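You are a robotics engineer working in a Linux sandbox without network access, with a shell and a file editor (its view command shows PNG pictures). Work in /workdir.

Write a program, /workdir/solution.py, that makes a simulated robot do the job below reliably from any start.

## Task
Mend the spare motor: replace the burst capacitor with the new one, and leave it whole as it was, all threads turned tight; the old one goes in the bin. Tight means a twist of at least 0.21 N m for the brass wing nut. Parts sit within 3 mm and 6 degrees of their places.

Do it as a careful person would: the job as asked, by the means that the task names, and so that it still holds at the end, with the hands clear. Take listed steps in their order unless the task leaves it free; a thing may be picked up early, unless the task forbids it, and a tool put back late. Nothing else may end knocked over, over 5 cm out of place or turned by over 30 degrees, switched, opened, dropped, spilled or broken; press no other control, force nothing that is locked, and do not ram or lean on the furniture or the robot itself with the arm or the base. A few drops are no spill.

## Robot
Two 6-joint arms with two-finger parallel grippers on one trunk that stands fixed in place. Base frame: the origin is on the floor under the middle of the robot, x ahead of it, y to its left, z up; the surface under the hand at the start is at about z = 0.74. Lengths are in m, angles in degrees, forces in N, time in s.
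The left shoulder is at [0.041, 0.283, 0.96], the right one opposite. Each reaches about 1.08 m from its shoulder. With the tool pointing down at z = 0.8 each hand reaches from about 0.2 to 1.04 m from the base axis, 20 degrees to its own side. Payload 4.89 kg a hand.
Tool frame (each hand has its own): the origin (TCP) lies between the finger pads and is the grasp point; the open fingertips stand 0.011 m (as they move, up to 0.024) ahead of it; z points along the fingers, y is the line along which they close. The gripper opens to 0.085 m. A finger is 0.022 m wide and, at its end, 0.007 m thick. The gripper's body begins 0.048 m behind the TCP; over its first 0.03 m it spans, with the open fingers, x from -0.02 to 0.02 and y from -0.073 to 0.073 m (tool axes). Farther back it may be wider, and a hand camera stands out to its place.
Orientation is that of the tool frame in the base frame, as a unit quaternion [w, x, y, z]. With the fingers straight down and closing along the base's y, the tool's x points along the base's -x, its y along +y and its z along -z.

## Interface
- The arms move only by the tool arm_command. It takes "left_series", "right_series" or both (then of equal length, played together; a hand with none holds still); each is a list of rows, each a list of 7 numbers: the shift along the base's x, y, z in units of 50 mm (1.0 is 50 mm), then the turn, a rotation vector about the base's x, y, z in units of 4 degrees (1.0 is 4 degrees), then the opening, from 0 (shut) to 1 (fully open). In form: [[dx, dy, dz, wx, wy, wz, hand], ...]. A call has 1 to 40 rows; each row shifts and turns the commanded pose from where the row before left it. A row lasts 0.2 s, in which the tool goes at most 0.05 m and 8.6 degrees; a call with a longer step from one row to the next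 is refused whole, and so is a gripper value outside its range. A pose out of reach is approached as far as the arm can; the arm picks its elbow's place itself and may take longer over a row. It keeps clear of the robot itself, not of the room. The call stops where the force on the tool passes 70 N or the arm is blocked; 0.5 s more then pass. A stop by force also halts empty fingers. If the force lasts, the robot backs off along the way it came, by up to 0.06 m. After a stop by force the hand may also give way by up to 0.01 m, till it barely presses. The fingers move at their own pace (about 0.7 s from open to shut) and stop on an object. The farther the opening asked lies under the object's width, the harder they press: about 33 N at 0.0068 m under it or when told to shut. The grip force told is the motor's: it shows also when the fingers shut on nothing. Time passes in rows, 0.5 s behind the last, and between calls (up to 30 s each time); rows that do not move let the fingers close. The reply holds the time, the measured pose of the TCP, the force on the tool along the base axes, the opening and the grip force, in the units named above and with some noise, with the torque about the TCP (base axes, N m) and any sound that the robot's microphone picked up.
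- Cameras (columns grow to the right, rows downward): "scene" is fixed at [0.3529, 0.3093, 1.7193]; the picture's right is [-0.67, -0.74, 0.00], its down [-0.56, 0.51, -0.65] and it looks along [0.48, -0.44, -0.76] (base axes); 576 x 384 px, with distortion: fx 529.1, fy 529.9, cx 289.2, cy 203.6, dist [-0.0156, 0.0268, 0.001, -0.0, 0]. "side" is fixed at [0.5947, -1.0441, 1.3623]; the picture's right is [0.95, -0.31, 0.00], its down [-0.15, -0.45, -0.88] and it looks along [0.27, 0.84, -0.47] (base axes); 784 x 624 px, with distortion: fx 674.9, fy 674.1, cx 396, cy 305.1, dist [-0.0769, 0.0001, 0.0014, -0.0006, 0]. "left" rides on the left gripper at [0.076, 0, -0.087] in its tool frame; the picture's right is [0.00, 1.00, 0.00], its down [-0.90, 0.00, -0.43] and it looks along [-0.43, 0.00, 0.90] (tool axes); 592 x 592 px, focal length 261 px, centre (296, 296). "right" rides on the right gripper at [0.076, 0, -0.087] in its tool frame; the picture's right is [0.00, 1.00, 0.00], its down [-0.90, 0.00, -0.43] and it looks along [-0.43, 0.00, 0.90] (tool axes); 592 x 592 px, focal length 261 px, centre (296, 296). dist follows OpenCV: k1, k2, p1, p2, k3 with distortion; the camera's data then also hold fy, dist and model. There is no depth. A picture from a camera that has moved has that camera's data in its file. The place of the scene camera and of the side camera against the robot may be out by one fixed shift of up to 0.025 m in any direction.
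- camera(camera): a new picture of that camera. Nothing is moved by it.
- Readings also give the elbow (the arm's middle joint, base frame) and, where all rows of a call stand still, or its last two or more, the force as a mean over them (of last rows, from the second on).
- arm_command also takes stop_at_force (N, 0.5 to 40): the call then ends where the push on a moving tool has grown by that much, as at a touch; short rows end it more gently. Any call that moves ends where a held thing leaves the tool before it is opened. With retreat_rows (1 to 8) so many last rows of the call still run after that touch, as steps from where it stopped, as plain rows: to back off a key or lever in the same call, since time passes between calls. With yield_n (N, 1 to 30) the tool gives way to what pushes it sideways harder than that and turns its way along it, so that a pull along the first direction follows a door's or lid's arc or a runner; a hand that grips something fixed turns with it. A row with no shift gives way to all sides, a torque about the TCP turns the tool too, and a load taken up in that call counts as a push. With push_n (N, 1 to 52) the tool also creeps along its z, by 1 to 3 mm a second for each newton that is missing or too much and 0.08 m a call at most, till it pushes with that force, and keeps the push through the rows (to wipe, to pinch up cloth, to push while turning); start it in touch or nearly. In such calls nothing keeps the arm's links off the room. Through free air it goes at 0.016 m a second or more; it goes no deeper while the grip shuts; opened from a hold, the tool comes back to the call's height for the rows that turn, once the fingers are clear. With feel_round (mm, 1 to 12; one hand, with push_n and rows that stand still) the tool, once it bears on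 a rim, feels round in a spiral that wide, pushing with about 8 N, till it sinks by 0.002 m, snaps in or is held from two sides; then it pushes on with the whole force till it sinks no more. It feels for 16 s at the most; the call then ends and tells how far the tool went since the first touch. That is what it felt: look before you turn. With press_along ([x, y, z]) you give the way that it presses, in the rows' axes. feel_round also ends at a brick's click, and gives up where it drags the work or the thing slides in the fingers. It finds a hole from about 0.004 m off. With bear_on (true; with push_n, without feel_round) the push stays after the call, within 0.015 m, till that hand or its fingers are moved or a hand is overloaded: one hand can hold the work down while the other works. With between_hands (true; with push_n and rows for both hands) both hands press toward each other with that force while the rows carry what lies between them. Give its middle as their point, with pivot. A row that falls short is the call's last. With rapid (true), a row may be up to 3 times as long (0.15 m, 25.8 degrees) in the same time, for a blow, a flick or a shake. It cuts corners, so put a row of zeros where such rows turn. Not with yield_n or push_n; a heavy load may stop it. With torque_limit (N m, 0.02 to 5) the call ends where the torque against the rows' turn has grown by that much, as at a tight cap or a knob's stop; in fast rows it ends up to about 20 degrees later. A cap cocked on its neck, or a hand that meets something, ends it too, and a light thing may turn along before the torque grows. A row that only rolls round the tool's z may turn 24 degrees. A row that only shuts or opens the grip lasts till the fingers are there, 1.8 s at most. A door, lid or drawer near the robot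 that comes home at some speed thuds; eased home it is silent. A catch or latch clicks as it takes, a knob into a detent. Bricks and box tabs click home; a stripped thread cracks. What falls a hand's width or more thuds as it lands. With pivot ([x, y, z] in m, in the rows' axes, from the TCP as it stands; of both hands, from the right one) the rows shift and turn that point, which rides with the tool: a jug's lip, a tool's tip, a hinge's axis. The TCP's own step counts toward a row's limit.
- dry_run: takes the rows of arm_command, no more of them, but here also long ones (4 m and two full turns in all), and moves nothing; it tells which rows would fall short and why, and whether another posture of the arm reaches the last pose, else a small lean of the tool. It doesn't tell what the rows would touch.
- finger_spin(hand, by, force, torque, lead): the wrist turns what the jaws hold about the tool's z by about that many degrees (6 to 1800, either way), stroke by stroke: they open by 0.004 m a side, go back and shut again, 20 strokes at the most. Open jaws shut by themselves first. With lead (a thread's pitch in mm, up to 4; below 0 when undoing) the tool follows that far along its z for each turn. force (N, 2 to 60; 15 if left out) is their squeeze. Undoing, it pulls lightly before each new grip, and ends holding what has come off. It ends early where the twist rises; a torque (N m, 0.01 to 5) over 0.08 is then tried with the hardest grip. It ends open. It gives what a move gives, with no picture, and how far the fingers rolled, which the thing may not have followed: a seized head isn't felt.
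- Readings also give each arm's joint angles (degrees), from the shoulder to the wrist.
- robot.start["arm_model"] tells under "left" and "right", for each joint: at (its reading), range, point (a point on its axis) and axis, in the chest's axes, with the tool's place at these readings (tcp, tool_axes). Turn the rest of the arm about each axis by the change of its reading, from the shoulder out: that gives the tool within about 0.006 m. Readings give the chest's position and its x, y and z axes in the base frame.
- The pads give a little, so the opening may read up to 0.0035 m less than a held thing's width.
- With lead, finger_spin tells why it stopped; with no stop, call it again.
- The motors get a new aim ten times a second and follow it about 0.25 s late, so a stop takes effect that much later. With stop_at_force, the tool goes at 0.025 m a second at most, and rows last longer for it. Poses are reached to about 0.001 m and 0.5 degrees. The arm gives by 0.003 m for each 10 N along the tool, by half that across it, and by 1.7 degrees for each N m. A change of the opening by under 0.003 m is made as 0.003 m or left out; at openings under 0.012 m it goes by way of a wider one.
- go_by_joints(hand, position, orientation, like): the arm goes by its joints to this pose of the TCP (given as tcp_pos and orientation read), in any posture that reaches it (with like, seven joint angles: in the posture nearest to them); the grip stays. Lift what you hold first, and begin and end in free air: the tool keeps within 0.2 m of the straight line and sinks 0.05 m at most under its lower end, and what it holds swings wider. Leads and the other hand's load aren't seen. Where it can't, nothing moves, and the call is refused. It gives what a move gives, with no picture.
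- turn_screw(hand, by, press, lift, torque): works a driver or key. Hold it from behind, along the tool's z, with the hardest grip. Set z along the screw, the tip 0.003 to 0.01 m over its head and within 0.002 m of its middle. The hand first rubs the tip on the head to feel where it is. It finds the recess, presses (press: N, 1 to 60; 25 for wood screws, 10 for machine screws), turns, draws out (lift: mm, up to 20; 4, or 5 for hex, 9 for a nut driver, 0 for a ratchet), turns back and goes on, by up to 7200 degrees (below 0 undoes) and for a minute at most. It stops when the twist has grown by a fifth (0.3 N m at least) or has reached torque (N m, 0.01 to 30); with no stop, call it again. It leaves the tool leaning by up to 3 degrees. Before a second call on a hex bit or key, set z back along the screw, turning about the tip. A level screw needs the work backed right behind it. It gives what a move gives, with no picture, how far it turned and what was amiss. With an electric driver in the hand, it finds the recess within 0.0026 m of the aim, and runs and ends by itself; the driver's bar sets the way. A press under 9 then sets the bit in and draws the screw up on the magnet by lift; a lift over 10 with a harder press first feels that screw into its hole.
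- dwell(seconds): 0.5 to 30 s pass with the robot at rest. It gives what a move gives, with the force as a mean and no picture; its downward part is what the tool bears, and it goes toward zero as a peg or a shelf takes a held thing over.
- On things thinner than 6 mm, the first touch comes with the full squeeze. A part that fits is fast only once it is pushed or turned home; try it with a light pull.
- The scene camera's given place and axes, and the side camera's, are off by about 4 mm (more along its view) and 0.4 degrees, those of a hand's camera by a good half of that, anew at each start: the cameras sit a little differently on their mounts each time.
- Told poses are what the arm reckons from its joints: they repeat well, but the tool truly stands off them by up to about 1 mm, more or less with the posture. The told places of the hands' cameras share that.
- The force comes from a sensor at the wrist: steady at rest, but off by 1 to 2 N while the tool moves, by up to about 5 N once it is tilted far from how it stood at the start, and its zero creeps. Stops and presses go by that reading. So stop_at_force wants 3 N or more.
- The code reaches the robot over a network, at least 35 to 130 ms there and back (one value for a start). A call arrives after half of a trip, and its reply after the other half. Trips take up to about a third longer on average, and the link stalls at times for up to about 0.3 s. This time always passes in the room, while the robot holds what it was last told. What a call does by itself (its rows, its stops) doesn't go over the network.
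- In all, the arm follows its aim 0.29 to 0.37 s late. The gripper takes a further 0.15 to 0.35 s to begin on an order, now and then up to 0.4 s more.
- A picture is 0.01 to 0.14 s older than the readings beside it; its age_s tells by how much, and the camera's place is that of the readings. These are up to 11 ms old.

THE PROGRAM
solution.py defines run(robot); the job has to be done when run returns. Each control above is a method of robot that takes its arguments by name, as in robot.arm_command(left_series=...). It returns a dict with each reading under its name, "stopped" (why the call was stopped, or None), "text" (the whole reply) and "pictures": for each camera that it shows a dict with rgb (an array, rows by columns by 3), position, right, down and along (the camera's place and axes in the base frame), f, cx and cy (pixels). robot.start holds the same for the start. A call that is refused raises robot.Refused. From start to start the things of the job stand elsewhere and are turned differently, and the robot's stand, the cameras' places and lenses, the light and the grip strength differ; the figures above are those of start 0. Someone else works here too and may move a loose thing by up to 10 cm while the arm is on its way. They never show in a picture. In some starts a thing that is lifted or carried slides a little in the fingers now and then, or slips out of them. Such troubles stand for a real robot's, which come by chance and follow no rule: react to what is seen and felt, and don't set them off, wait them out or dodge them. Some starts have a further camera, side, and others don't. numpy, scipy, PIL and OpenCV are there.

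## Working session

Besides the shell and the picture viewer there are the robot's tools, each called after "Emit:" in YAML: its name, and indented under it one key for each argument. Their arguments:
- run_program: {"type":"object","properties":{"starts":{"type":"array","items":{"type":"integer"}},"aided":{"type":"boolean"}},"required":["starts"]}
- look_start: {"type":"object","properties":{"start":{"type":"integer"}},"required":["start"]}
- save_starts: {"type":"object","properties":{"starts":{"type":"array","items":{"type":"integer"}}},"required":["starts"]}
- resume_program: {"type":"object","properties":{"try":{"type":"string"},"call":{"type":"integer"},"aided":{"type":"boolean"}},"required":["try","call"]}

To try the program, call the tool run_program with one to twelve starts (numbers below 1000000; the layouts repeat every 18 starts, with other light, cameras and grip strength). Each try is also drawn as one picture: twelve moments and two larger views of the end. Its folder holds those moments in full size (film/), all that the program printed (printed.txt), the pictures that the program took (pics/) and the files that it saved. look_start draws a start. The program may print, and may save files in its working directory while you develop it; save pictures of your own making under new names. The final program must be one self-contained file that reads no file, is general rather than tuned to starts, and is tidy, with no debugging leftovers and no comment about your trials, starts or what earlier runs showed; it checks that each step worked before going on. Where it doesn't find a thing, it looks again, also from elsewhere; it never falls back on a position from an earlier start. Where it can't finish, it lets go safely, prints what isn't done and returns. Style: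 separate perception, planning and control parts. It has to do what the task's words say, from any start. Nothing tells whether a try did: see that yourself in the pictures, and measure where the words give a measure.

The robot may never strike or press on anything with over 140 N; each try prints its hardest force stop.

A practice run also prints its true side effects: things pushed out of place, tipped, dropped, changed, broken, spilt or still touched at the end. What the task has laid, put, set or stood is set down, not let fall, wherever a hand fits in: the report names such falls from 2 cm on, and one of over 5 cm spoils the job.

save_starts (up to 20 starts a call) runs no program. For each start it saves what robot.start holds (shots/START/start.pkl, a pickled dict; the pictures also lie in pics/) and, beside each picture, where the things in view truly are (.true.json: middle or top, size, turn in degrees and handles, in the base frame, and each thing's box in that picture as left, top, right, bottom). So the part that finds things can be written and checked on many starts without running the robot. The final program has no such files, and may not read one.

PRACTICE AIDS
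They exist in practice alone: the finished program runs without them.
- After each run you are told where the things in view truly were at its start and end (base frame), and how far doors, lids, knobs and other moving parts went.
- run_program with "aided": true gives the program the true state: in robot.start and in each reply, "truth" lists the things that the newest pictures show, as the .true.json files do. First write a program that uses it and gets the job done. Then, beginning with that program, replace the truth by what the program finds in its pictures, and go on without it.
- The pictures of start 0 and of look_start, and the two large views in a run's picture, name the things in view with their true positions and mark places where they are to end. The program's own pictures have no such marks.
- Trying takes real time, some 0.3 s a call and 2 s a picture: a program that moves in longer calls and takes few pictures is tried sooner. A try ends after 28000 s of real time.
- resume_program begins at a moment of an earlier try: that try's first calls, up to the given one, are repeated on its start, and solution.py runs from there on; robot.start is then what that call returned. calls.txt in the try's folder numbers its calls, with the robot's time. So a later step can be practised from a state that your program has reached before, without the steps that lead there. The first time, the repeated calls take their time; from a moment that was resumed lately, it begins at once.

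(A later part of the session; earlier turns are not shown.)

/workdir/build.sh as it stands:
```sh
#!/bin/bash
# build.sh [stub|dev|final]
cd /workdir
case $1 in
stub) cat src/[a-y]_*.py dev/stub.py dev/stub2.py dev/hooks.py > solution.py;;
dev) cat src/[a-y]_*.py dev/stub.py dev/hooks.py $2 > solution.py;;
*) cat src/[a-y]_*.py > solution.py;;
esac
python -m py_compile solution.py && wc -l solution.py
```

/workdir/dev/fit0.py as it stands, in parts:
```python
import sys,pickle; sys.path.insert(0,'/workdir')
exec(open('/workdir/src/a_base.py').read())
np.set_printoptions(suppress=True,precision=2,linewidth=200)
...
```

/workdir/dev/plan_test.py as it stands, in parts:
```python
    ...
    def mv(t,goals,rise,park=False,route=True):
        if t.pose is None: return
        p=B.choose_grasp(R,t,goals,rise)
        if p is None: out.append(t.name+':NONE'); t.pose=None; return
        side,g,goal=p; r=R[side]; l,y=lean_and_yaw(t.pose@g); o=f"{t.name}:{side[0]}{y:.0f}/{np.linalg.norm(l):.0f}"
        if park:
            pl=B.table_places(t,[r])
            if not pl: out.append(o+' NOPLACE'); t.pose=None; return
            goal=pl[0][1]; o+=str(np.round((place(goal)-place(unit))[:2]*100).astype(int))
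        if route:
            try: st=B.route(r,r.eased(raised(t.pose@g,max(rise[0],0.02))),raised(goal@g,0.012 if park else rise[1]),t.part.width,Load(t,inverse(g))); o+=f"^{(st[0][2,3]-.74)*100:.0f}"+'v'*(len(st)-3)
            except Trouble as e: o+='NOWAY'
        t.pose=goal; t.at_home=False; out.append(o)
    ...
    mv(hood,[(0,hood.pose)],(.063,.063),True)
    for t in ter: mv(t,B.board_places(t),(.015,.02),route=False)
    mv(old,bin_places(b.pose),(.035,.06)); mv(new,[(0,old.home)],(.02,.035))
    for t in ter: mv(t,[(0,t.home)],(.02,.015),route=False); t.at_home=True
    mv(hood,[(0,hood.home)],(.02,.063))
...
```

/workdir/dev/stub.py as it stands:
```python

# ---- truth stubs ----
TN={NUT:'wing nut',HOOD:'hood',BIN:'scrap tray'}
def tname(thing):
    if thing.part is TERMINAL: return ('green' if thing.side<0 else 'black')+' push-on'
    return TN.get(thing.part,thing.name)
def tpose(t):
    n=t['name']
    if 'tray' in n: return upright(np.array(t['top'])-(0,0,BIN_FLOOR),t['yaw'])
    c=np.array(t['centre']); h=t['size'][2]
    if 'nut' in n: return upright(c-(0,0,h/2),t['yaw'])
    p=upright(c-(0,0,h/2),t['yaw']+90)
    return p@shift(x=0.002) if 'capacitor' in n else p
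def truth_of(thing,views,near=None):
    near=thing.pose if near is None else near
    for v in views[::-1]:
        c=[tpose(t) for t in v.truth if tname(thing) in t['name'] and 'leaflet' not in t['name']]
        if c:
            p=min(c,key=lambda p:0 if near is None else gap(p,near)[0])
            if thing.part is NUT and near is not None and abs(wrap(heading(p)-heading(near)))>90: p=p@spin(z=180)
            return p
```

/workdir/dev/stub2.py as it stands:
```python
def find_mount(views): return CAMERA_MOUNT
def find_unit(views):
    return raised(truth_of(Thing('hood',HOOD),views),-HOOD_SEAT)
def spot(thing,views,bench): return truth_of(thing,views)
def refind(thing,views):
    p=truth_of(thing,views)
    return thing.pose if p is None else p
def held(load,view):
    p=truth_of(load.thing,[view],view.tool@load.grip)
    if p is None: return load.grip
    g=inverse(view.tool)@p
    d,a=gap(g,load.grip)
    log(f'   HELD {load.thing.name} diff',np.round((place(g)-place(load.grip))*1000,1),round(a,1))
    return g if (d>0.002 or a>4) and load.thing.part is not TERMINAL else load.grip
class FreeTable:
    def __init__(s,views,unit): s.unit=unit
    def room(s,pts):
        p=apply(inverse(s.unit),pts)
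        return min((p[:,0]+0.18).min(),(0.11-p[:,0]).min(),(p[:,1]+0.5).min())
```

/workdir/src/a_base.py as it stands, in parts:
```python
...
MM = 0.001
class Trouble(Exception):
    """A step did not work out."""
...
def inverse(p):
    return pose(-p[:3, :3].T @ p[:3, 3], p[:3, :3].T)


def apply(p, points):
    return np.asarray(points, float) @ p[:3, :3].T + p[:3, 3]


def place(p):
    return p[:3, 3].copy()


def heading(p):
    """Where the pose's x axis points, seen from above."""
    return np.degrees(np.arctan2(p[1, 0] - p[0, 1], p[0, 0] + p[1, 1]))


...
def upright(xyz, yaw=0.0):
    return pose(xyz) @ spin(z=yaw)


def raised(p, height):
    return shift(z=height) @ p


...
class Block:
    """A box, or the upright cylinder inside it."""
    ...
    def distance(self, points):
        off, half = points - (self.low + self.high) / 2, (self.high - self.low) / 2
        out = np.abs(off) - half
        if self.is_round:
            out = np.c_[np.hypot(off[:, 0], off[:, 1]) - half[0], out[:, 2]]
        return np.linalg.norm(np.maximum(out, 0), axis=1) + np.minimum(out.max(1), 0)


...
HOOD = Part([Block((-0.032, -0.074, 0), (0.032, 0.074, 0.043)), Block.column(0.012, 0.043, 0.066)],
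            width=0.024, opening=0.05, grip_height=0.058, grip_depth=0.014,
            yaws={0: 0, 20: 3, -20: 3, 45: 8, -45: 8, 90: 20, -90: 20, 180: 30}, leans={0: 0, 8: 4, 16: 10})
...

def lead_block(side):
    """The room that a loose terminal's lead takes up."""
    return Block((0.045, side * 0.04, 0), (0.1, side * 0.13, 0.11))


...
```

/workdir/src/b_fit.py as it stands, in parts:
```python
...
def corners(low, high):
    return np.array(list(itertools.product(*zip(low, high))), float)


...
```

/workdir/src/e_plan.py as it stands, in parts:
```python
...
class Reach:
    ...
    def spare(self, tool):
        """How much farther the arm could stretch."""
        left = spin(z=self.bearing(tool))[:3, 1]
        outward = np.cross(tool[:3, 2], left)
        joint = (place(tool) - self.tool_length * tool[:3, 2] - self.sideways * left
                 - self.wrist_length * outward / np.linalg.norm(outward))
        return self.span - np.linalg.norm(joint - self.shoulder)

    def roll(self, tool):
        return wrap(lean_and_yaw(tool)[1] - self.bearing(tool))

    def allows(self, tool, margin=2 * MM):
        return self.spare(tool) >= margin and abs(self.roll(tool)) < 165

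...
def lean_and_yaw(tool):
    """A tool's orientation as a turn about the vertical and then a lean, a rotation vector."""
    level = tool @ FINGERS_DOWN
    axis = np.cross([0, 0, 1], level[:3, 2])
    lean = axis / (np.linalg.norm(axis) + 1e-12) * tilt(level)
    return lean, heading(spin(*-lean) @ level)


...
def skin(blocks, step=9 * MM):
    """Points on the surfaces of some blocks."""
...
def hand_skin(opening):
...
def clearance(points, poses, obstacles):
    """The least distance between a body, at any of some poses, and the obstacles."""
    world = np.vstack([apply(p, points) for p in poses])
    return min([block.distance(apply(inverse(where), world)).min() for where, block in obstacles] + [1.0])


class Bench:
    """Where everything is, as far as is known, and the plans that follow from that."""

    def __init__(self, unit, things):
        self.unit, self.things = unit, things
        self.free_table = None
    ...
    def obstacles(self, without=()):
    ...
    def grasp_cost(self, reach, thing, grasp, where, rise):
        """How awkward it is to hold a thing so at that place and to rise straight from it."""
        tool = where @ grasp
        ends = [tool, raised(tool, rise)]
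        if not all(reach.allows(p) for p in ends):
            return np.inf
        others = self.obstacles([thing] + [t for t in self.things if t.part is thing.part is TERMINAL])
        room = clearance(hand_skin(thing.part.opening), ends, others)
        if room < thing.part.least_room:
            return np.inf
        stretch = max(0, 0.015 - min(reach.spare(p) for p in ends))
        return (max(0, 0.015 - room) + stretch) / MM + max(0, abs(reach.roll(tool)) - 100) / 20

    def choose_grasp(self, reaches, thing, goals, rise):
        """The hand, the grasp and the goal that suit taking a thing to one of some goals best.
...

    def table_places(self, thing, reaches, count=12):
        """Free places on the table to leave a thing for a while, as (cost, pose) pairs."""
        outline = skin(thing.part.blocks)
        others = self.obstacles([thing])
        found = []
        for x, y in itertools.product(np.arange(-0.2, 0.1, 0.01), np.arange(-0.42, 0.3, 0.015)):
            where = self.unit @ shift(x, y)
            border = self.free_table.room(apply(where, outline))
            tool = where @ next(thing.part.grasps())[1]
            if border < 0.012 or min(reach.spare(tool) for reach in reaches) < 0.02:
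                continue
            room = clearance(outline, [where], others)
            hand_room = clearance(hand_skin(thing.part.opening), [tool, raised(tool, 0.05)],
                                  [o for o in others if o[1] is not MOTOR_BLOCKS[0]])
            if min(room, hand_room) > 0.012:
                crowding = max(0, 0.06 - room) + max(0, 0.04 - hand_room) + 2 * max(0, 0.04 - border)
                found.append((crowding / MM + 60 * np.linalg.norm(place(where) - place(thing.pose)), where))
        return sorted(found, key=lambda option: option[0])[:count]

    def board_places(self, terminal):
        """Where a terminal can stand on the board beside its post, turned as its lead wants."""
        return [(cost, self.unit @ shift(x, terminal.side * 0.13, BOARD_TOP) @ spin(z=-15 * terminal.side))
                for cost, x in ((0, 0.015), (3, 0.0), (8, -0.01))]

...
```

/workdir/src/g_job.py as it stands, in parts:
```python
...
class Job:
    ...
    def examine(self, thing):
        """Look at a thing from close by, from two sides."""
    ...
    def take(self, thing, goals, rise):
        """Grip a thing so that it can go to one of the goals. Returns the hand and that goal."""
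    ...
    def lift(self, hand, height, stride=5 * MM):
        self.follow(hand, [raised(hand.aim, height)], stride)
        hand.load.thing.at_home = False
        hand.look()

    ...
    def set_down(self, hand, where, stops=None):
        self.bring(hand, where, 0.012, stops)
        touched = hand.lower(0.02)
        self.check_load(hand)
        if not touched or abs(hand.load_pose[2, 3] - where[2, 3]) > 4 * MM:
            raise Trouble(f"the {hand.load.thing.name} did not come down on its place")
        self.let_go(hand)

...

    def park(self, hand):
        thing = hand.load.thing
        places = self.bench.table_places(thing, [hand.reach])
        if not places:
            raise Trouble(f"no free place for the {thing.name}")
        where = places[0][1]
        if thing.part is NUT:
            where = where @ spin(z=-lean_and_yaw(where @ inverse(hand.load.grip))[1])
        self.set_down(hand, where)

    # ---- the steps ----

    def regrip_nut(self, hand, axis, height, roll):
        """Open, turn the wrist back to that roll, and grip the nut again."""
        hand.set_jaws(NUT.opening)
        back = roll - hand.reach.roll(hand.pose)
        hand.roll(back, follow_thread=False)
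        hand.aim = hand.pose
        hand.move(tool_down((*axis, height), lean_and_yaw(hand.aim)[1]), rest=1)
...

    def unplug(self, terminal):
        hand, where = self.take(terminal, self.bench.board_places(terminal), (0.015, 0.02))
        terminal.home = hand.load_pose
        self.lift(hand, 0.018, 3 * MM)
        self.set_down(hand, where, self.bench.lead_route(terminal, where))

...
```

```bash
cd /workdir; python - <<'E'
s=open('src/e_plan.py').read()
a=s.index('    def table_places('); b=s.index('    def board_places(')
s=s[:a]+'''    def table_place(self, thing, reach, grip, yaw):
        """The best free place on the table to leave a thing for a while, turned to that yaw."""
        outline = skin(thing.part.blocks)
        others = self.obstacles([thing])[1:] + [(self.unit, block) for block in TERMINAL_ROOM]
        options = []
        for x, y in itertools.product(np.arange(-0.2, 0.1, 0.01), np.arange(-0.42, 0.3, 0.015)):
            where = upright(apply(self.unit, (x, y, 0)), yaw)
            border = self.free_table.room(apply(where, outline))
            if border > 0.012:
                way = np.linalg.norm(place(where) - place(thing.pose))
                options.append((60 * way + 2 * max(0, 0.04 - border) / MM, where))
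        best = (np.inf, None)
        for cost, where in sorted(options, key=lambda option: option[0]):
            tool = where @ inverse(grip)
            if cost >= best[0] or not reach.allows(raised(tool, 0.05), 0.02):
                continue
            room = clearance(outline, [where], others)
            cost += max(0, 0.045 - room) / MM
            if room > 0.012 and cost < best[0]:
                hand_room = clearance(hand_skin(thing.part.opening), [tool, raised(tool, 0.05)], others)
                cost += max(0, 0.035 - hand_room) / MM
                if hand_room > 0.012 and cost < best[0]:
                    best = (cost, where)
        return best[1]

'''+s[b:]
s=s.replace('''    world = np.vstack([apply(p, points) for p in poses])
    return min([block.distance(apply(inverse(where), world)).min() for where, block in obstacles] + [1.0])
''','''    world = np.vstack([apply(p, points) for p in poses])
    hull = corners(world.min(0), world.max(0))
    least = 0.06
    for where, block in obstacles:
        local = apply(inverse(where), hull)
        if np.maximum(local.min(0) - block.high, block.low - local.max(0)).max() < least:
            least = min(least, block.distance(apply(inverse(where), world)).min())
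    return least
''').replace('and the obstacles."""','and the obstacles; up to 6 cm."""')
s=s.replace('''        stretch = max(0, 0.015 - min(reach.spare(p) for p in ends))
        return (max(0, 0.015 - room) + stretch) / MM + max(0, abs(reach.roll(tool)) - 100) / 20
''','''        spare = min(reach.spare(p) for p in ends)
        tightness = max(0, 0.015 - room) + max(0, 0.015 - spare) + max(0, 0.15 - spare) / 50
        return tightness / MM + max(0, abs(reach.roll(tool)) - 100) / 20
''')
open('src/e_plan.py','w').write(s)
s=open('src/a_base.py').read()
s=s.replace('''

def lead_block''','''TERMINAL_ROOM = [Block((-0.04, -0.165, 0.06), (0.07, 0.165, 0.1))]     # where the hand parks the terminals


def lead_block''')
open('src/a_base.py','w').write(s)
s=open('src/g_job.py').read()
a=s.index('    def park('); b=s.index('    # ---- the steps')
s=s[:a]+'''    def park(self, hand):
        thing, grip = hand.load
        yaw = heading(self.bench.unit)
        if thing.part is not HOOD:
            yaw = -lean_and_yaw(inverse(grip))[1]
        where = self.bench.table_place(thing, hand.reach, grip, yaw)
        if where is None:
            raise Trouble(f"no free place for the {thing.name}")
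        self.set_down(hand, where)

    def move_aside(self, thing):
        self.examine(thing)
        hand, _ = self.take(thing, [(0, thing.pose)], (0.02, 0.02))
        self.lift(hand, 0.02)
        self.park(hand)

'''+s[b:]
s=s.replace('''    def unplug(self, terminal):
''','''    def unplug(self, terminal):
        if not self.bench.choose_grasp(self.reaches, terminal, self.bench.board_places(terminal), (0.015, 0.02)):
            self.move_aside(self.new)
''')
open('src/g_job.py','w').write(s)
s=open('dev/plan_test.py').read()
s=s.replace('''pl=B.table_places(t,[r])
            if not pl:''','''pl=B.table_place(t,r,inverse(g),0 if t.part is HOOD else -lean_and_yaw(g)[1])
            if pl is None:''').replace("goal=pl[0][1]","goal=pl").replace("    for t in ter: mv(t,B.board_places(t),(.015,.02),route=False)","""    for t in ter:
        if not B.choose_grasp(R,t,B.board_places(t),(.015,.02)): mv(new,[(0,new.pose)],(.02,.02),True)
        mv(t,B.board_places(t),(.015,.02),route=False)""")
open('dev/plan_test.py','w').write(s)
E
python dev/plan_test.py; ./build.sh stub
```

```text
{'shoulder': array([0.06, 0.42, 0.96]), 'span': np.float64(0.817), 'tool_length': np.float64(0.242), 'sideways': np.float64(-0.134), 'wrist_length': np.float64(0.1)} 0.1340171185175
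0 n:r90/0[  0 -30]^22 n:r90/0[-12  21]^22 h:r0/0[-10 -36]^26 t:r90/0 t:r-90/0 o:l-75/16^17v new:r47/0^16v t:r105/0 t:r-105/0 h:r0/0^26 n:r0/0^21 n:r0/0^21 6s
1 n:r90/0[  3 -27]^22 n:r90/0[-12   6]^22 h:r0/0[-11  -6]^26 t:r90/0 t:r-90/0 o:l-75/16^17v new:r-21/0^18v t:r105/0 t:r-105/0 h:r0/0^26 n:r0/0^21 n:r0/0^21 7s
2 n:r90/0[-12 -21]^22 n:l-90/0[-12  21]^22 h:l0/0[-11   0]^26 new:r-61/0[ -1 -27]^12 t:r90/0 t:l-90/0 o:l-90/0^19v new:r0/0^18v t:r105/0 t:l-105/0 h:l0/0^26 n:r0/0^21 n:l0/0^21 7s
3 n:r90/0[-12 -21]^22 n:r90/0[-12   6]^22 h:r0/0[  0 -28]^26 t:r90/0 t:r-90/0 o:r90/0^17v new:r30/0^16v t:r105/0 t:r-105/0 h:r0/0^26 n:r0/0^21 n:r0/0^21 6s
4 n:r90/0[-12 -21]^22 n:l-90/0[-12  21]^22 h:r0/0[ -3 -33]^26 t:r90/0 t:l-90/0 o:l-90/0^17v new:r16/0^18v t:r105/0 t:l-105/0 h:r0/0^26 n:r0/0^21 n:l0/0^21 6s
5 n:r90/0[-12 -21]^22 n:l-90/0[-12  21]^22 h:r0/0[ -4 -31]^26 t:r90/0 t:l-90/0 o:l-90/0^21v new:r67/0^16v t:r105/0 t:l-105/0 h:r0/0^26 n:r0/0^21 n:l0/0^21 7s
6 n:r90/0[-10 -24]^22 n:l-90/0[-12  21]^22 h:r0/0[  0 -28]^26 t:r90/0 t:l-90/0 o:l-90/0^17v new:r-37/0^16v t:r105/0 t:l-105/0 h:r0/0^26 n:r0/0^21 n:l0/0^21 6s
7 n:r90/0[  5 -28]^22 n:r90/0[-12  29]^22 h:r0/0[ -5 -36]^26 t:r90/0 t:r-90/0 o:l-90/8^17v new:r-18/0^16v t:r105/0 t:r-105/0 h:r0/0^26 n:r0/0^21 n:l0/0^21 6s
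8 n:r90/0[-12 -21]^22 n:r90/0[-12  21]^22 h:r0/0[  0 -28]^26 t:r90/0 t:l-90/0 o:l-90/0^27 new:r-46/0^16v t:r105/0 t:l-105/0 h:r0/0^26 n:r0/0^21 n:r0/0^21 7s
9 n:r90/0[-11 -30]^22 n:l-90/0[-12  21]^22 h:r0/0[  2 -37]^26 t:r90/0 t:l-90/0 o:l-90/0^17v new:r-1/0^16v t:r105/0 t:l-105/0 h:r0/0^26 n:r0/0^21 n:l0/0^21 6s
10 n:r90/0[-12 -21]^22 n:l-90/0[-12  21]^22 h:l0/0[-4 27]^26 t:r90/0 t:l-90/0 o:l-90/0^27 new:r110/0^16 t:r105/0 t:l-105/0 h:l0/0^26 n:r0/0^21 n:l0/0^21 7s
11 n:r90/0[-12 -21]^22 n:l-90/0[-12  21]^22 h:l0/8[-11 -10]^26 t:r90/6 t:l-90/6 o:l90/8^21v new:r-20/8^16 t:r105/6 t:l-105/6 h:r0/8^26 n:r0/0^21 n:l0/0^21 7s
12 n:r90/0[-12 -21]^22 n:r90/0[-12   6]^22 h:r0/0[ -7 -34]^26 t:r90/0 t:r-90/0 o:r90/8^17v new:r-114/0^16v t:r105/0 t:r-105/0 h:r0/0^26 n:r0/0^21 n:r0/0^21 6s
13 n:r90/0[  2 -31]^22 n:l-90/0[-12  21]^22 h:r0/0[ -8 -37]^26 t:r90/0 t:l-90/0 o:l-90/0^17v new:r11/0^16v t:r105/0 t:l-105/0 h:r0/0^26 n:r0/0^21 n:l0/0^21 6s
14 n:r90/0[-12 -21]^22 n:r90/0[-12  21]^22 h:r0/0[-10 -34]^26 t:r90/0 t:r-90/0 o:l-90/8^17v new:r-78/0^16v t:r105/0 t:r-105/0 h:r0/0^26 n:r0/0^21 n:r0/0^21 6s
15 n:r90/0[-12 -21]^22 n:l-90/0[-12  21]^22 h:r0/8[ -9 -34]^26 t:r90/0 t:l-90/12 o:l-60/8^17v new:r-45/0^16v t:r105/0 t:l-105/12 h:r0/8^26 n:r0/0^21 n:NONE 6s
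16 n:r90/0[  0 -27]^22 n:l-90/0[-12  21]^22 h:r0/0[-10 -31]^26 t:r90/0 t:l-90/0 o:l-90/0^17v new:r-79/0^16v t:r105/0 t:l-105/0 h:r0/0^26 n:r0/0^21 n:l0/0^21 6s
17 n:r90/0[-12 -21]^22 n:l-90/0[-12  21]^22 h:l0/8[-11   0]^26 t:r90/12 t:l-90/0 o:l-90/0^19v new:r47/8^18v t:r105/12 t:l-105/0 h:l0/8^26 n:NONE n:l0/0^21 6s
1242 solution.py
```

```bash
cd /workdir; python - <<'E'
s=open('src/e_plan.py').read()
s=s.replace('''        others = self.obstacles([thing])[1:] + [(self.unit, block) for block in TERMINAL_ROOM]
''','''        others = self.obstacles([thing])[1:]
''').replace("room = clearance(outline, [where], others)","room = clearance(outline, [where], others + [(self.unit, TERMINAL_ROOM)])")
open('src/e_plan.py','w').write(s)
s=open('src/a_base.py').read()
s=s.replace("TERMINAL_ROOM = [Block((-0.04, -0.165, 0.06), (0.07, 0.165, 0.1))] ","TERMINAL_ROOM = Block((-0.04, -0.165, 0.06), (0.07, 0.165, 0.1)) ")
open('src/a_base.py','w').write(s)
E
./build.sh stub
```

```text
1242 solution.py
```

Emit:
run_program:
  starts: [15]
  aided: true

```text
start 15: the program ran to its end; ended at 1071 s after 504 calls; force stops 0; side effects: start nut is still touched; picture: runs/015_start15/film.png
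truly, at the start (base frame, m): new capacitor middle [0.86, -0.283, 0.789], turned 135.0 degrees; green terminal hood middle [0.855, -0.05, 0.881], turned -90.0 degrees; brass wing nut middle [0.855, 0.006, 0.9], turned -90.0 degrees; brass wing nut middle [0.855, -0.106, 0.9], turned -90.0 degrees; burst capacitor middle [0.853, -0.05, 0.813], turned -90.0 degrees; scrap tray top [0.873, 0.293, 0.744], turned -67.0 degrees; bin middle [0.873, 0.293, 0.765], turned -67.0 degrees
truly, at the end (base frame, m): new capacitor middle [0.853, -0.051, 0.813], turned -90.0 degrees; green terminal hood middle [0.855, -0.05, 0.881], turned -90.0 degrees; brass wing nut middle [0.855, 0.006, 0.906], turned 81.0 degrees; brass wing nut middle [0.855, -0.106, 0.9], turned -90.0 degrees; burst capacitor middle [0.871, 0.293, 0.793], turned -90.0 degrees; scrap tray top [0.873, 0.293, 0.744], turned -67.0 degrees; black motor lead middle [0.911, 0.0, 0.824]; green motor lead middle [0.912, -0.101, 0.824]; bin middle [0.873, 0.293, 0.765], turned -67.0 degrees
  trouble: the jaws missed the wing nut
Stopped: the jaws missed the wing nut. Not done: tighten the left wing nut.
```

```bash
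cd /workdir; tail -22 runs/015_start15/log.txt | cut -c1-200; grep -E "HELD|snap|pop|stopped" runs/015_start15/log.txt | cut -c1-230 | head -60; ls runs/015_start15/v*.png | wc -l
```

```text
1029 l fit_nut>take>settle p=[744.9  85.5 767.1] e=[-0.1  0.5  0.1] yaw=-3.1 lean=[-0.3  0.1] F=[0.8, -0.2, -0.3] Mz=-0.04 w=39.6 g=0.0  
1031 l fit_nut>take>set_jaws p=[744.8  85.5 767. ] e=[-0.2  0.5  0. ] yaw=-3.1 lean=[-0.3  0.1] F=[1.2, 0.0, -0.3] Mz=-0.03 w=13.0 g=40.4  
  LOOK 087_l_fit_nut-take left wing nut [([0.745, 0.085, 0.749], -3.0, 0), ([0.855, -0.106, 0.9], -90.0, 0)]
1034 l fit_nut>lift>follow p=[744.9  85.5 786.7] e=[-0.1  0.5 -0.3] yaw=-3.1 lean=[-0.3  0.1] F=[0.8, 0.3, -1.4] Mz=-0.05 w=13.0 g=39.3  
  LOOK 088_l_fit_nut-lift left wing nut [([0.745, 0.085, 0.769], -3.0, 0), ([0.855, -0.106, 0.9], -90.0, 0)]
1039 l fit_nut>bring>travel>follow p=[853.9   5.8 934.1] e=[-0.4  0.   0.1] yaw=80.9 lean=[-0.1 -0.6] F=[0.7, 0.4, -0.3] Mz=-0.05 w=13.0 g=40.0  
  LOOK 089_l_fit_nut-bring left wing nut [([0.854, 0.005, 0.916], 81.0, 0), ([0.855, -0.106, 0.9], -90.0, 0)]
   HELD left wing nut diff [1.  0.4 0.1] 0.2
1041 l fit_nut>bring>follow p=[853.8   5.8 934.1] e=[-0.5  0.   0.1] yaw=80.9 lean=[-0.1 -0.6] F=[0.9, 0.5, -0.3] Mz=-0.05 w=13.0 g=39.9  
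1042 l fit_nut>insert>lower p=[854.5   5.7 925.8] e=[0. 0. 0.] yaw=80.9 lean=[-0.1 -0.6] F=[0.3, 1.3, -1.1] Mz=-0.03 w=13.0 g=40.4  stopped in row 5 (left hand): the force on the tool changed by as mu
1044 l fit_nut p=[853.9   5.6 928.3] e=[-0.6 -0.1  4. ] yaw=80.9 lean=[-0.1 -0.7] F=[1.0, 0.8, 2.0] Mz=-0.01 w=13.0 g=39.8  
1048 l fit_nut>roll p=[854.1   5.8 926.9] e=[-0.4  0.1  3.1] yaw=-98.8 lean=[-0.  -0.6] F=[1.0, 0.2, -0.7] Mz=-0.02 w=13.0 g=39.9  
1050 l fit_nut>regrip_nut>set_jaws p=[853.4   5.3 927. ] e=[-1.1 -0.4  3.2] yaw=-98.8 lean=[-0.  -0.6] F=[0.3, 0.3, -0.5] Mz=-0.02 w=40.7 g=0.1  
1053 l fit_nut>regrip_nut>roll p=[853.6   5.7 926.5] e=[-0.9  0.   2.7] yaw=80.9 lean=[-0.1 -0.7] F=[0.7, 0.3, -0.3] Mz=-0.01 w=40.7 g=0.0  
1054 l fit_nut>regrip_nut p=[853.7   5.6 927.3] e=[-0.3 -0.1  0.4] yaw=80.9 lean=[ 0. -0.] F=[0.6, 0.1, -0.4] Mz=-0.03 w=40.7 g=0.2  
1056 l fit_nut>regrip_nut>set_jaws p=[854.5   5.7 928.7] e=[0.5 0.  1.8] yaw=79.4 lean=[-0.  -0.2] F=[4.4, -0.5, 1.1] Mz=-0.82 w=9.7 g=40.0  
1062 l fit_nut>roll p=[855.    6.4 928.1] e=[1.  0.7 1.7] yaw=-99.1 lean=[-0.1 -0.4] F=[3.4, 1.5, 2.2] Mz=-0.01 w=3.2 g=35.5  
1064 l fit_nut>regrip_nut>set_jaws p=[855.1   6.4 928.1] e=[1.1 0.7 1.7] yaw=-99.1 lean=[-0.1 -0.4] F=[0.4, -0.1, -0.8] Mz=-0.05 w=40.0 g=0.0  
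1067 l fit_nut>regrip_nut>roll p=[854.2   5.7 926.8] e=[0.2 0.  0.4] yaw=81.2 lean=[0.1 0.2] F=[0.3, 0.3, -0.4] Mz=-0.04 w=40.0 g=0.1  
1068 l fit_nut>regrip_nut p=[854.7   6.4 928.2] e=[-0.   0.4  0.1] yaw=81.2 lean=[-0.2 -0.1] F=[0.6, 0.1, -1.0] Mz=-0.03 w=40.0 g=0.1  
1071 l fit_nut>regrip_nut>set_jaws p=[854.9   6.3 928.3] e=[0.1 0.3 0.2] yaw=81.2 lean=[-0.2 -0.1] F=[2.1, 0.1, -0.2] Mz=-0.03 w=3.2 g=35.6  
  TROUBLE the jaws missed the wing nut
   HELD right wing nut diff [ 1.1  0.5 -0.3] 1.6
   HELD right wing nut diff [ 0.3  0.3 -0.9] 1.7
222 r remove_nut>park>set_down>lower p=[ 745.6 -184.8  766.9] e=[0. 0. 0.] yaw=-0.3 lean=[-0.1  0.5] F=[0.4, 0.1, 1.0] Mz=0.01 w=13.0 g=39.4  stopped in row 6 (right hand): the force on the tool changed by as much as was asked; th
   HELD left wing nut diff [ 0.7  0.4 -0.4] 2.6
   HELD left wing nut diff [ 0.3 -0.4 -0.5] 3.2
416 l remove_nut>park>set_down>lower p=[744.8  85.3 766.5] e=[0. 0. 0.] yaw=0.2 lean=[0.3 0. ] F=[0.4, -0.2, 1.1] Mz=0.0 w=13.0 g=40.2  stopped in row 7 (left hand): the force on the tool changed by as much as was asked; the comma
   HELD hood diff [ 0.4 -0.1 -0.2] 0.1
453 r remove_hood>park>set_down>lower p=[ 754.2 -319.9  811.7] e=[0. 0. 0.] yaw=0.1 lean=[-0.2 -8.1] F=[-0.2, -0.3, -0.1] Mz=0.02 w=24.1 g=39.6  stopped in row 7 (right hand): the force on the tool changed by as much as was asked;
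473 r unplug>lift>follow p=[855.5 -61.8 907.3] e=[0.5 0.2 0.3] yaw=90.4 lean=[0. 0.] F=[-0.3, -0.8, -1.1] Mz=-0.02 w=10.1 g=39.6 ['pop'] 
   HELD right terminal diff [ 0.3 -0.2  0.3] 0.4
483 r unplug>set_down>lower p=[ 870.5 -179.7  796.4] e=[0. 0. 0.] yaw=105.6 lean=[ 0.  -0.2] F=[-0.3, -0.5, 0.0] Mz=0.0 w=10.1 g=39.7  stopped in row 7 (right hand): the force on the tool changed by as much as was asked; the comma
508 l unplug>lift>follow p=[855.4 -35.2 906.7] e=[ 0.4 -0.7  0.1] yaw=-90.3 lean=[-12.3  -0.2] F=[0.7, -0.6, -1.4] Mz=-0.03 w=10.1 g=39.8 ['pop'] 
   HELD left terminal diff [ 0.2 -0.   0.2] 0.3
520 l unplug>set_down>lower p=[870.9  82.7 795.8] e=[0. 0. 0.] yaw=-105.4 lean=[-12.1   2.9] F=[0.4, -0.5, 0.1] Mz=-0.02 w=10.1 g=39.8  stopped in row 7 (left hand): the force on the tool changed by as much as was asked; the comma
   HELD burst capacitor diff [-0.3 -0.6  0.8] 0.4
   HELD burst capacitor diff [-0.   0.3  0. ] 0.1
590 l scrap_old>set_down>lower p=[872.6 293.8 827.4] e=[0. 0. 0.] yaw=-59.9 lean=[-7.  -4.1] F=[0.4, -1.4, 0.1] Mz=0.01 w=44.6 g=39.0  stopped in row 7 (left hand): the force on the tool changed by as much as was asked; the comman
   HELD new capacitor diff [0.5 0.1 0.2] 0.7
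   HELD right terminal diff [0.9 0.1 1.3] 0.3
684 r plug>insert>lower p=[854.6 -61.4 890.8] e=[0. 0. 0.] yaw=90.2 lean=[-0.2  0.1] F=[0.6, 0.3, 0.0] Mz=-0.01 w=10.1 g=39.7  stopped in row 6 (right hand): the force on the tool changed by as much as was asked; the commanded pos
690 r plug>press p=[854.6 -61.3 889.3] e=[0. 0. 0.] yaw=90.2 lean=[-0.1 -0.4] F=[-4.2, 0.7, 29.3] Mz=-0.01 w=10.1 g=40.1 ['snap'] 
   HELD left terminal diff [ 0.6 -0.4 -0.1] 0.2
736 l plug>insert>lower p=[855.2 -35.9 889.2] e=[0. 0. 0.] yaw=-90.1 lean=[-11.8   0.3] F=[1.3, -1.0, -0.2] Mz=-0.06 w=10.1 g=39.7  stopped in row 6 (left hand): the force on the tool changed by as much as was asked; the commanded
738 l plug>press p=[854.9 -35.8 887.6] e=[0. 0. 0.] yaw=-90.2 lean=[-12.3  -0.1] F=[-1.4, -3.0, 19.3] Mz=-0.05 w=10.1 g=39.6 ['snap'] 
   HELD hood diff [ 0.7 -0.4 -0.1] 0.4
   HELD right wing nut diff [-0.6 -0.3  0.2] 0.6
825 r fit_nut>insert>lower p=[ 855.  -106.7  924.4] e=[0. 0. 0.] yaw=112.4 lean=[-0.1  0.1] F=[-0.7, -0.8, -0.7] Mz=0.01 w=13.0 g=39.0  stopped in row 6 (right hand): the force on the tool changed by as much as was asked; the comm
985 r fit_nut>roll p=[ 854.7 -106.1  918.7] e=[0. 0. 0.] yaw=96.0 lean=[-0.4 -0.1] F=[-0.6, -1.2, -1.0] Mz=-0.16 w=11.9 g=40.1  stopped in row 4 (right hand): the torque grew by the amount asked; the commanded pose is now the meas
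   HELD left wing nut diff [1.  0.4 0.1] 0.2
1042 l fit_nut>insert>lower p=[854.5   5.7 925.8] e=[0. 0. 0.] yaw=80.9 lean=[-0.1 -0.6] F=[0.3, 1.3, -1.1] Mz=-0.03 w=13.0 g=40.4  stopped in row 5 (left hand): the force on the tool changed by as much as was asked; the commanded
89
```

View /workdir/runs/015_start15/film.png

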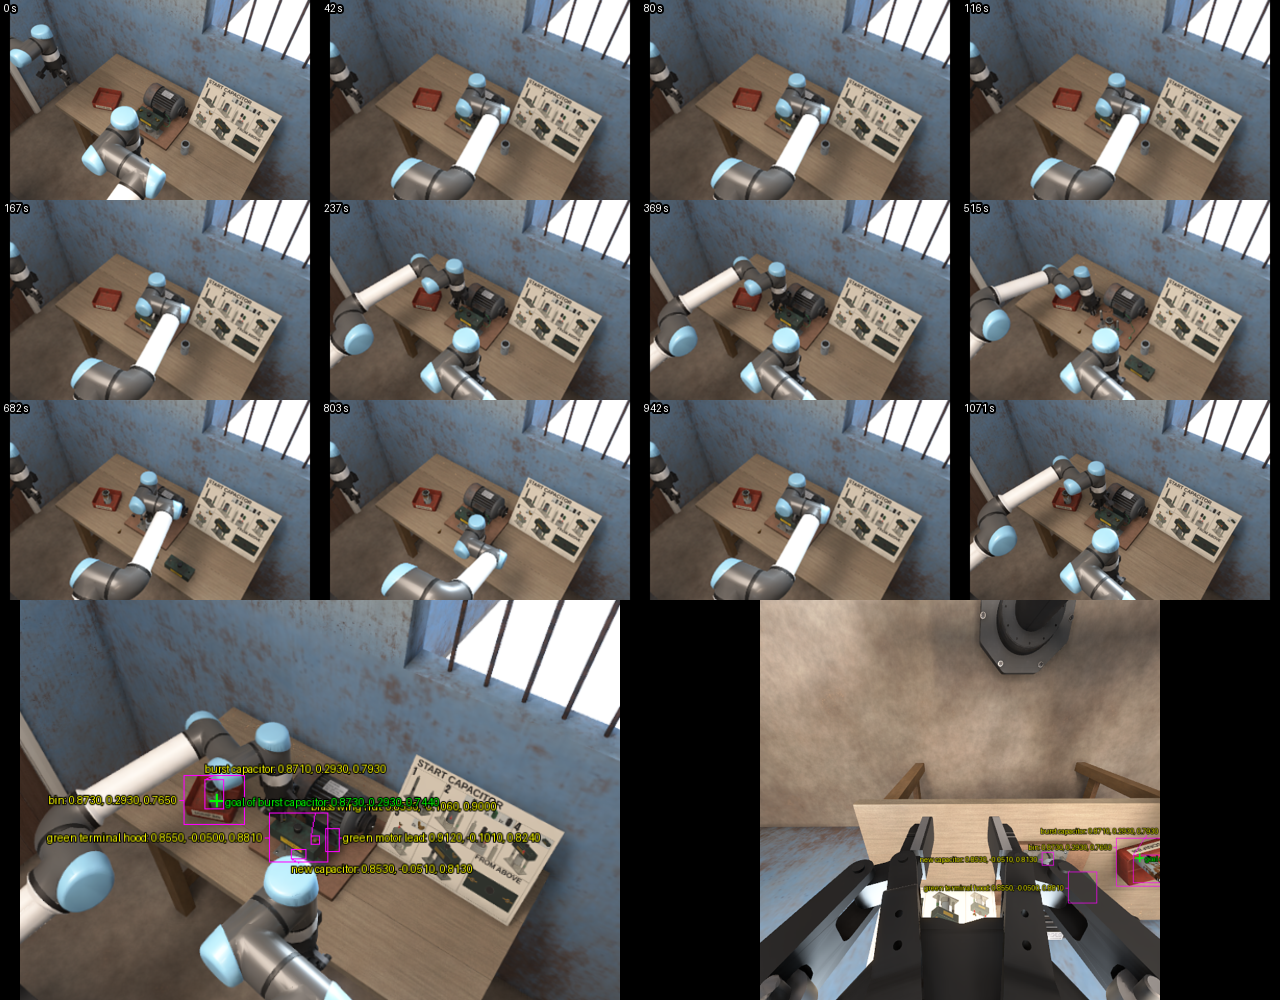

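```bash
cd /workdir; grep " l remove_nut" runs/015_start15/log.txt | sed -n '1,22p;80,100p' | cut -c1-150; grep " r fit_nut" runs/015_start15/log.txt | sed -n '10,24p;68,95p' | cut -c1-150
```

```text
237 l remove_nut>take>travel>follow p=[855.1   6.4 947.7] e=[ 0.1  0.4 -0.3] yaw=-90.0 lean=[-0.7 -1.9] F=[0.5, 0.4, 0.2] Mz=0.01 w=40.3 g=0.0  
239 l remove_nut>take p=[855.1   6.5 937.7] e=[ 0.1  0.5 -0.3] yaw=-89.8 lean=[-0.1 -0.9] F=[0.2, 0.6, 0.4] Mz=0.0 w=40.3 g=0.1  
241 l remove_nut>take p=[855.1   6.5 917.9] e=[ 0.1  0.5 -0.1] yaw=-89.9 lean=[ 0.  -0.2] F=[0.1, -0.2, 0.1] Mz=0.01 w=40.3 g=0.1  
243 l remove_nut>take>set_jaws p=[854.9   6.5 917.9] e=[-0.1  0.5 -0.1] yaw=-89.9 lean=[ 0.  -0.2] F=[-0.8, 0.3, 0.4] Mz=-0.02 w=13.0 g=40.0  
246 l remove_nut>roll p=[854.9   5.7 918.4] e=[-0.1 -0.3 -0. ] yaw=71.3 lean=[-0.3  0.1] F=[-2.2, -0.3, 0.0] Mz=-0.04 w=13.0 g=40.1  
248 l remove_nut>regrip_nut>set_jaws p=[855.7   6.1 917.6] e=[ 0.7  0.1 -0.8] yaw=71.3 lean=[-0.3  0.1] F=[0.4, 0.6, -0.1] Mz=0.0 w=39.6 g=0.1  
251 l remove_nut>regrip_nut>roll p=[855.5   6.5 917.8] e=[ 0.5  0.5 -0.6] yaw=-109.0 lean=[-0.   0.3] F=[0.8, 0.3, -0.3] Mz=0.01 w=39.6 g=0.1  
252 l remove_nut>regrip_nut p=[854.5   5.8 918.5] e=[-0.5 -0.2  0.2] yaw=-109.0 lean=[ 0.3 -0.2] F=[0.3, 0.9, -0.3] Mz=-0.01 w=39.6 g=0.2  
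254 l remove_nut>regrip_nut>set_jaws p=[854.8   5.6 918.6] e=[-0.2 -0.4  0.3] yaw=-109.0 lean=[ 0.4 -0.3] F=[1.9, 0.1, -0.2] Mz=-0.03 w=13.0 g=39.6  
258 l remove_nut>roll p=[855.4   6.2 919.1] e=[0.4 0.2 0.3] yaw=71.0 lean=[-0.2  0.4] F=[-0.2, 0.6, -0.1] Mz=-0.03 w=13.0 g=40.1  
259 l remove_nut>regrip_nut>set_jaws p=[855.4   6.2 919.1] e=[0.4 0.2 0.3] yaw=71.0 lean=[-0.2  0.4] F=[0.0, 0.1, -0.5] Mz=-0.02 w=39.6 g=0.0  
262 l remove_nut>regrip_nut>roll p=[855.5   6.2 919.1] e=[0.5 0.2 0.3] yaw=-109.0 lean=[ 0.3 -0.1] F=[0.5, 0.1, 0.0] Mz=-0.01 w=39.6 g=0.1  
264 l remove_nut>regrip_nut p=[854.3   5.5 919. ] e=[-0.8 -0.4  0.2] yaw=-109.0 lean=[-0.1 -0.4] F=[0.2, 0.8, -0.3] Mz=-0.01 w=39.6 g=0.1  
266 l remove_nut>regrip_nut>set_jaws p=[854.6   5.4 919.1] e=[-0.5 -0.5  0.3] yaw=-109.0 lean=[-0.1 -0.5] F=[1.2, 0.2, -0.2] Mz=-0.01 w=13.0 g=39.5  
269 l remove_nut>roll p=[855.1   6.4 919.5] e=[0.  0.5 0.2] yaw=71.3 lean=[0.4 0.2] F=[3.3, 1.3, 0.0] Mz=-0.03 w=13.0 g=39.4  
271 l remove_nut>regrip_nut>set_jaws p=[854.4   5.7 919.6] e=[-0.7 -0.2  0.3] yaw=70.8 lean=[0.4 0.2] F=[0.8, 0.7, -0.3] Mz=-0.02 w=39.6 g=0.1  
274 l remove_nut>regrip_nut>roll p=[854.3   5.7 920.1] e=[-0.8 -0.2  0.8] yaw=-108.6 lean=[-0.4 -0. ] F=[-0.4, 0.6, -0.1] Mz=-0.02 w=39.6 g=0.0  
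275 l remove_nut>regrip_nut p=[855.2   5.9 919.4] e=[ 0.3 -0.   0.1] yaw=-108.6 lean=[ 0.3 -0.2] F=[-0.3, 0.2, 0.0] Mz=-0.02 w=39.6 g=0.0  
277 l remove_nut>regrip_nut>set_jaws p=[855.    5.9 919.3] e=[ 0.1 -0.  -0. ] yaw=-108.6 lean=[ 0.3 -0.1] F=[-0.3, 0.6, 0.0] Mz=-0.03 w=13.0 g=40.2  
280 l remove_nut>roll p=[855.    5.7 919.8] e=[ 0.1 -0.2 -0. ] yaw=71.4 lean=[-0.3  0.2] F=[0.6, 0.3, 0.1] Mz=-0.03 w=13.0 g=39.8  
282 l remove_nut>regrip_nut>set_jaws p=[855.    5.7 919.8] e=[ 0.1 -0.2 -0. ] yaw=71.4 lean=[-0.3  0.2] F=[-0.1, 0.3, 0.0] Mz=-0.01 w=39.6 g=0.0  
285 l remove_nut>regrip_nut>roll p=[855.1   5.8 920.3] e=[ 0.2 -0.1  0.5] yaw=-108.7 lean=[ 0.1 -0.1] F=[0.5, 0.6, 0.0] Mz=0.0 w=39.6 g=0.1  
400 l remove_nut>regrip_nut>set_jaws p=[855.    6.1 923.4] e=[ 0.1  0.2 -0.4] yaw=-106.6 lean=[-0.1  0.2] F=[0.4, -0.1, 0.2] Mz=-0.01 w=13.0 g=40.0  
403 l remove_nut>roll p=[855.4   6.1 924.9] e=[0.6 0.2 0.6] yaw=73.5 lean=[0.2 0.1] F=[0.1, 0.1, -0.3] Mz=-0.03 w=13.0 g=39.7  
405 l remove_nut>rise p=[855.1   6.1 927.3] e=[ 0.2  0.2 -0. ] yaw=73.4 lean=[0.2 0.1] F=[0.3, 0.4, -0.5] Mz=-0.03 w=13.0 g=39.8  
407 l remove_nut>follow p=[855.1   6.2 939.5] e=[0.2 0.3 0.2] yaw=73.4 lean=[-0.2 -0.9] F=[0.0, 0.2, -0.5] Mz=-0.03 w=13.0 g=39.7  
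412 l remove_nut>park>set_down>bring>travel>follow p=[744.8  85.2 778.4] e=[ 0.4  0.3 -0.5] yaw=0.2 lean=[0.3 0. ] F=[0.6, 0.1, 0.4] Mz=0.01 w=13.0 g=
414 l remove_nut>park>set_down>bring>follow p=[744.8  85.2 778.4] e=[ 0.4  0.3 -0.5] yaw=0.2 lean=[0.3 0. ] F=[0.4, 0.0, 0.5] Mz=0.02 w=13.0 g=39.4  
416 l remove_nut>park>set_down>lower p=[744.8  85.3 766.5] e=[0. 0. 0.] yaw=0.2 lean=[0.3 0. ] F=[0.4, -0.2, 1.1] Mz=0.0 w=13.0 g=40.2  stopped in row
418 l remove_nut>park>set_down>let_go>set_jaws p=[744.8  85.3 766.4] e=[ 0.   0.  -0.1] yaw=0.2 lean=[0.3 0. ] F=[0.3, 0.4, 0.8] Mz=0.0 w=40.7 g=0.0  
420 l remove_nut>park>set_down>let_go p=[744.7  85.3 806.7] e=[-0.1  0.   0.3] yaw=0.2 lean=[0.3 0. ] F=[0.0, 0.5, -0.4] Mz=-0.01 w=40.7 g=0.0  
820 r fit_nut>bring>travel>follow p=[ 854.  -106.9  934.5] e=[-0.8 -0.3  0.2] yaw=112.4 lean=[0.1 0.1] F=[-0.6, -0.8, -0.7] Mz=0.01 w=13.0 g=39.9  
822 r fit_nut>bring>follow p=[ 854.1 -107.   934.5] e=[-0.7 -0.4  0.2] yaw=112.4 lean=[0.1 0.1] F=[-0.8, -0.8, -0.8] Mz=0.01 w=13.0 g=40.4  
824 r fit_nut>bring>settle p=[ 855.  -106.3  934.4] e=[0.2 0.3 0.1] yaw=112.4 lean=[0.1 0.1] F=[-0.6, -0.7, -0.9] Mz=0.01 w=13.0 g=39.8  
825 r fit_nut>insert>lower p=[ 855.  -106.7  924.4] e=[0. 0. 0.] yaw=112.4 lean=[-0.1  0.1] F=[-0.7, -0.8, -0.7] Mz=0.01 w=13.0 g=39.0  stopped in row
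827 r fit_nut p=[ 855.1 -106.7  924.4] e=[0.1 0.  1.5] yaw=112.4 lean=[-0.1  0.1] F=[-3.6, -2.5, 0.9] Mz=0.01 w=13.0 g=39.8  
831 r fit_nut>roll p=[ 854.9 -105.9  923.9] e=[-0.1  0.8  1.5] yaw=-67.8 lean=[-0.   0.6] F=[-2.0, 1.7, 1.1] Mz=0.02 w=13.0 g=39.4  
833 r fit_nut>regrip_nut>set_jaws p=[ 855.4 -106.7  923. ] e=[0.4 0.  0.6] yaw=-67.7 lean=[-0.2  0.4] F=[-0.4, -0.9, -1.2] Mz=0.01 w=39.6 g=0.1  
836 r fit_nut>regrip_nut>roll p=[ 855.4 -106.6  922.7] e=[0.4 0.1 0.3] yaw=112.3 lean=[ 0.  -0.2] F=[-0.6, -1.0, -1.1] Mz=0.0 w=39.6 g=0.1  
837 r fit_nut>regrip_nut p=[ 855.1 -106.6  923.7] e=[ 0.1 -0.3 -0.2] yaw=112.2 lean=[ 0.  -0.2] F=[-0.5, -0.6, -1.0] Mz=0.0 w=39.6 g=0.1  
839 r fit_nut>regrip_nut>set_jaws p=[ 854.7 -106.8  923.6] e=[-0.3 -0.5 -0.3] yaw=112.2 lean=[ 0.1 -0.1] F=[-2.3, -2.0, -1.0] Mz=0.0 w=13.0 g=39.9  
844 r fit_nut>roll p=[ 854.8 -106.3  923. ] e=[-0.2  0.  -0.4] yaw=-67.8 lean=[0.1 0.2] F=[-1.3, -1.4, -3.4] Mz=0.02 w=13.0 g=39.6  
847 r fit_nut>regrip_nut>set_jaws p=[ 854.7 -106.   924. ] e=[-0.3  0.3  0.6] yaw=-67.8 lean=[0.1 0.2] F=[-0.3, -0.9, -0.7] Mz=-0.01 w=39.6 g=0.0  
851 r fit_nut>regrip_nut>roll p=[ 854.7 -106.   924. ] e=[-0.3  0.3  0.6] yaw=112.3 lean=[-0.2 -0. ] F=[-0.3, -1.2, -1.2] Mz=-0.01 w=39.6 g=0.1  
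852 r fit_nut>regrip_nut p=[ 855.5 -107.   923.3] e=[ 0.8 -0.4  0.3] yaw=112.2 lean=[-0.2 -0. ] F=[-0.2, -0.8, -1.1] Mz=-0.01 w=39.6 g=0.0  
854 r fit_nut>regrip_nut>set_jaws p=[ 855.1 -107.1  923.3] e=[ 0.3 -0.5  0.3] yaw=112.2 lean=[-0.1  0.1] F=[0.0, -0.6, -1.0] Mz=-0.01 w=13.0 g=39.8  
967 r fit_nut>regrip_nut p=[ 854.2 -107.   918.9] e=[-0.6 -0.4 -0.6] yaw=111.6 lean=[-0.1  0.1] F=[-0.8, -0.9, -0.9] Mz=0.01 w=39.6 g=0.0  
969 r fit_nut>regrip_nut>set_jaws p=[ 855.  -106.7  919.1] e=[ 0.2 -0.1 -0.4] yaw=111.6 lean=[0. 0.] F=[2.2, 0.4, -0.8] Mz=0.0 w=13.0 g=39.8  
975 r fit_nut>roll p=[ 854.7 -106.   918.8] e=[-0.   0.6 -0.2] yaw=-68.5 lean=[-0. -0.] F=[-0.6, -0.5, -0.8] Mz=-0.02 w=13.0 g=40.0  
978 r fit_nut>regrip_nut>set_jaws p=[ 854.1 -106.6  919.1] e=[-0.7 -0.   0.1] yaw=-68.5 lean=[-0. -0.] F=[-0.6, -0.4, -0.8] Mz=-0.01 w=40.3 g=0.0  
981 r fit_nut>regrip_nut>roll p=[ 854.6 -107.1  919.5] e=[-0.1 -0.5  0.5] yaw=111.5 lean=[0.1 0.1] F=[-0.3, -0.1, -0.9] Mz=-0.01 w=40.3 g=0.0  
982 r fit_nut>regrip_nut p=[ 854.6 -106.2  918.7] e=[-0.1  0.4 -0.1] yaw=111.5 lean=[0.1 0.1] F=[-1.0, -0.5, -0.3] Mz=0.0 w=40.3 g=0.0  
984 r fit_nut>regrip_nut>set_jaws p=[ 854.7 -106.2  918.6] e=[-0.   0.4 -0.2] yaw=111.5 lean=[-0.4 -0.2] F=[-0.4, -0.8, -0.7] Mz=-0.02 w=13.0 g=39.5  
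985 r fit_nut>roll p=[ 854.7 -106.1  918.7] e=[0. 0. 0.] yaw=96.0 lean=[-0.4 -0.1] F=[-0.6, -1.2, -1.0] Mz=-0.16 w=11.9 g=40.1  stopped in row 4 (righ
987 r fit_nut>roll p=[ 854.7 -106.2  918.7] e=[ 0.  -0.1  0. ] yaw=94.2 lean=[-0.4 -0.1] F=[0.1, -1.4, -0.7] Mz=0.1 w=11.9 g=39.7  
988 r fit_nut>roll p=[ 854.8 -106.2  918.7] e=[ 0.1 -0.1  0. ] yaw=91.3 lean=[-0.4 -0.1] F=[0.1, -0.4, -0.9] Mz=0.15 w=11.9 g=39.7  
990 r fit_nut>roll p=[ 854.8 -106.2  918.7] e=[ 0.1 -0.1  0. ] yaw=88.4 lean=[-0.4 -0.1] F=[0.4, -0.8, -1.0] Mz=0.18 w=11.9 g=39.9  
991 r fit_nut>roll p=[ 854.8 -106.2  918.6] e=[ 0.1 -0.1 -0.1] yaw=85.1 lean=[-0.4 -0.1] F=[0.1, -0.7, -1.0] Mz=0.16 w=11.9 g=40.0  
992 r fit_nut>roll p=[ 854.8 -106.2  918.6] e=[ 0.1 -0.1 -0.1] yaw=82.3 lean=[-0.4 -0.1] F=[-1.3, -0.7, 0.3] Mz=0.2 w=11.9 g=39.7  
994 r fit_nut>roll p=[ 854.8 -106.2  918.6] e=[ 0.1 -0.1 -0.1] yaw=79.1 lean=[-0.5 -0.1] F=[-0.1, -0.9, -0.2] Mz=0.27 w=11.9 g=39.4  
995 r fit_nut>roll p=[ 854.8 -106.2  918.6] e=[ 0.1 -0.1 -0.1] yaw=76.5 lean=[-0.5 -0.1] F=[-1.4, -0.1, -0.4] Mz=0.32 w=11.9 g=39.6  
997 r fit_nut>roll p=[ 854.8 -106.2  918.6] e=[ 0.1 -0.1 -0.1] yaw=73.4 lean=[-0.4 -0.2] F=[-0.7, -1.2, -0.7] Mz=0.29 w=12.2 g=39.5  
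998 r fit_nut>roll p=[ 854.8 -106.2  918.6] e=[ 0.1 -0.1 -0.1] yaw=70.3 lean=[-0.4 -0.2] F=[0.3, -0.1, -0.9] Mz=0.39 w=12.2 g=39.6  
1000 r fit_nut>roll p=[ 854.8 -106.2  918.6] e=[ 0.1 -0.1 -0.1] yaw=67.6 lean=[-0.5 -0.2] F=[-0.8, 0.0, -0.8] Mz=0.48 w=12.2 g=39.5  
1002 r fit_nut>let_go>set_jaws p=[ 854.8 -106.1  918.6] e=[ 0.1  0.  -0.1] yaw=67.0 lean=[-0.6 -0.1] F=[-1.1, -0.5, -0.7] Mz=0.0 w=40.3 g=0.1  
1004 r fit_nut>let_go p=[ 854.9 -105.9  958.6] e=[0.1 0.2 0. ] yaw=67.0 lean=[-0.6 -0.1] F=[-0.4, -0.6, -1.4] Mz=-0.01 w=40.3 g=0.1  
1009 r fit_nut>examine>nearest_hand>use>withdraw>travel>follow p=[ 499.1 -330.5 1120.1] e=[-0.9 -0.4  0. ] yaw=-0.2 lean=[ 0.1 -0.3] F=[-1.0, -1.1, -0
```

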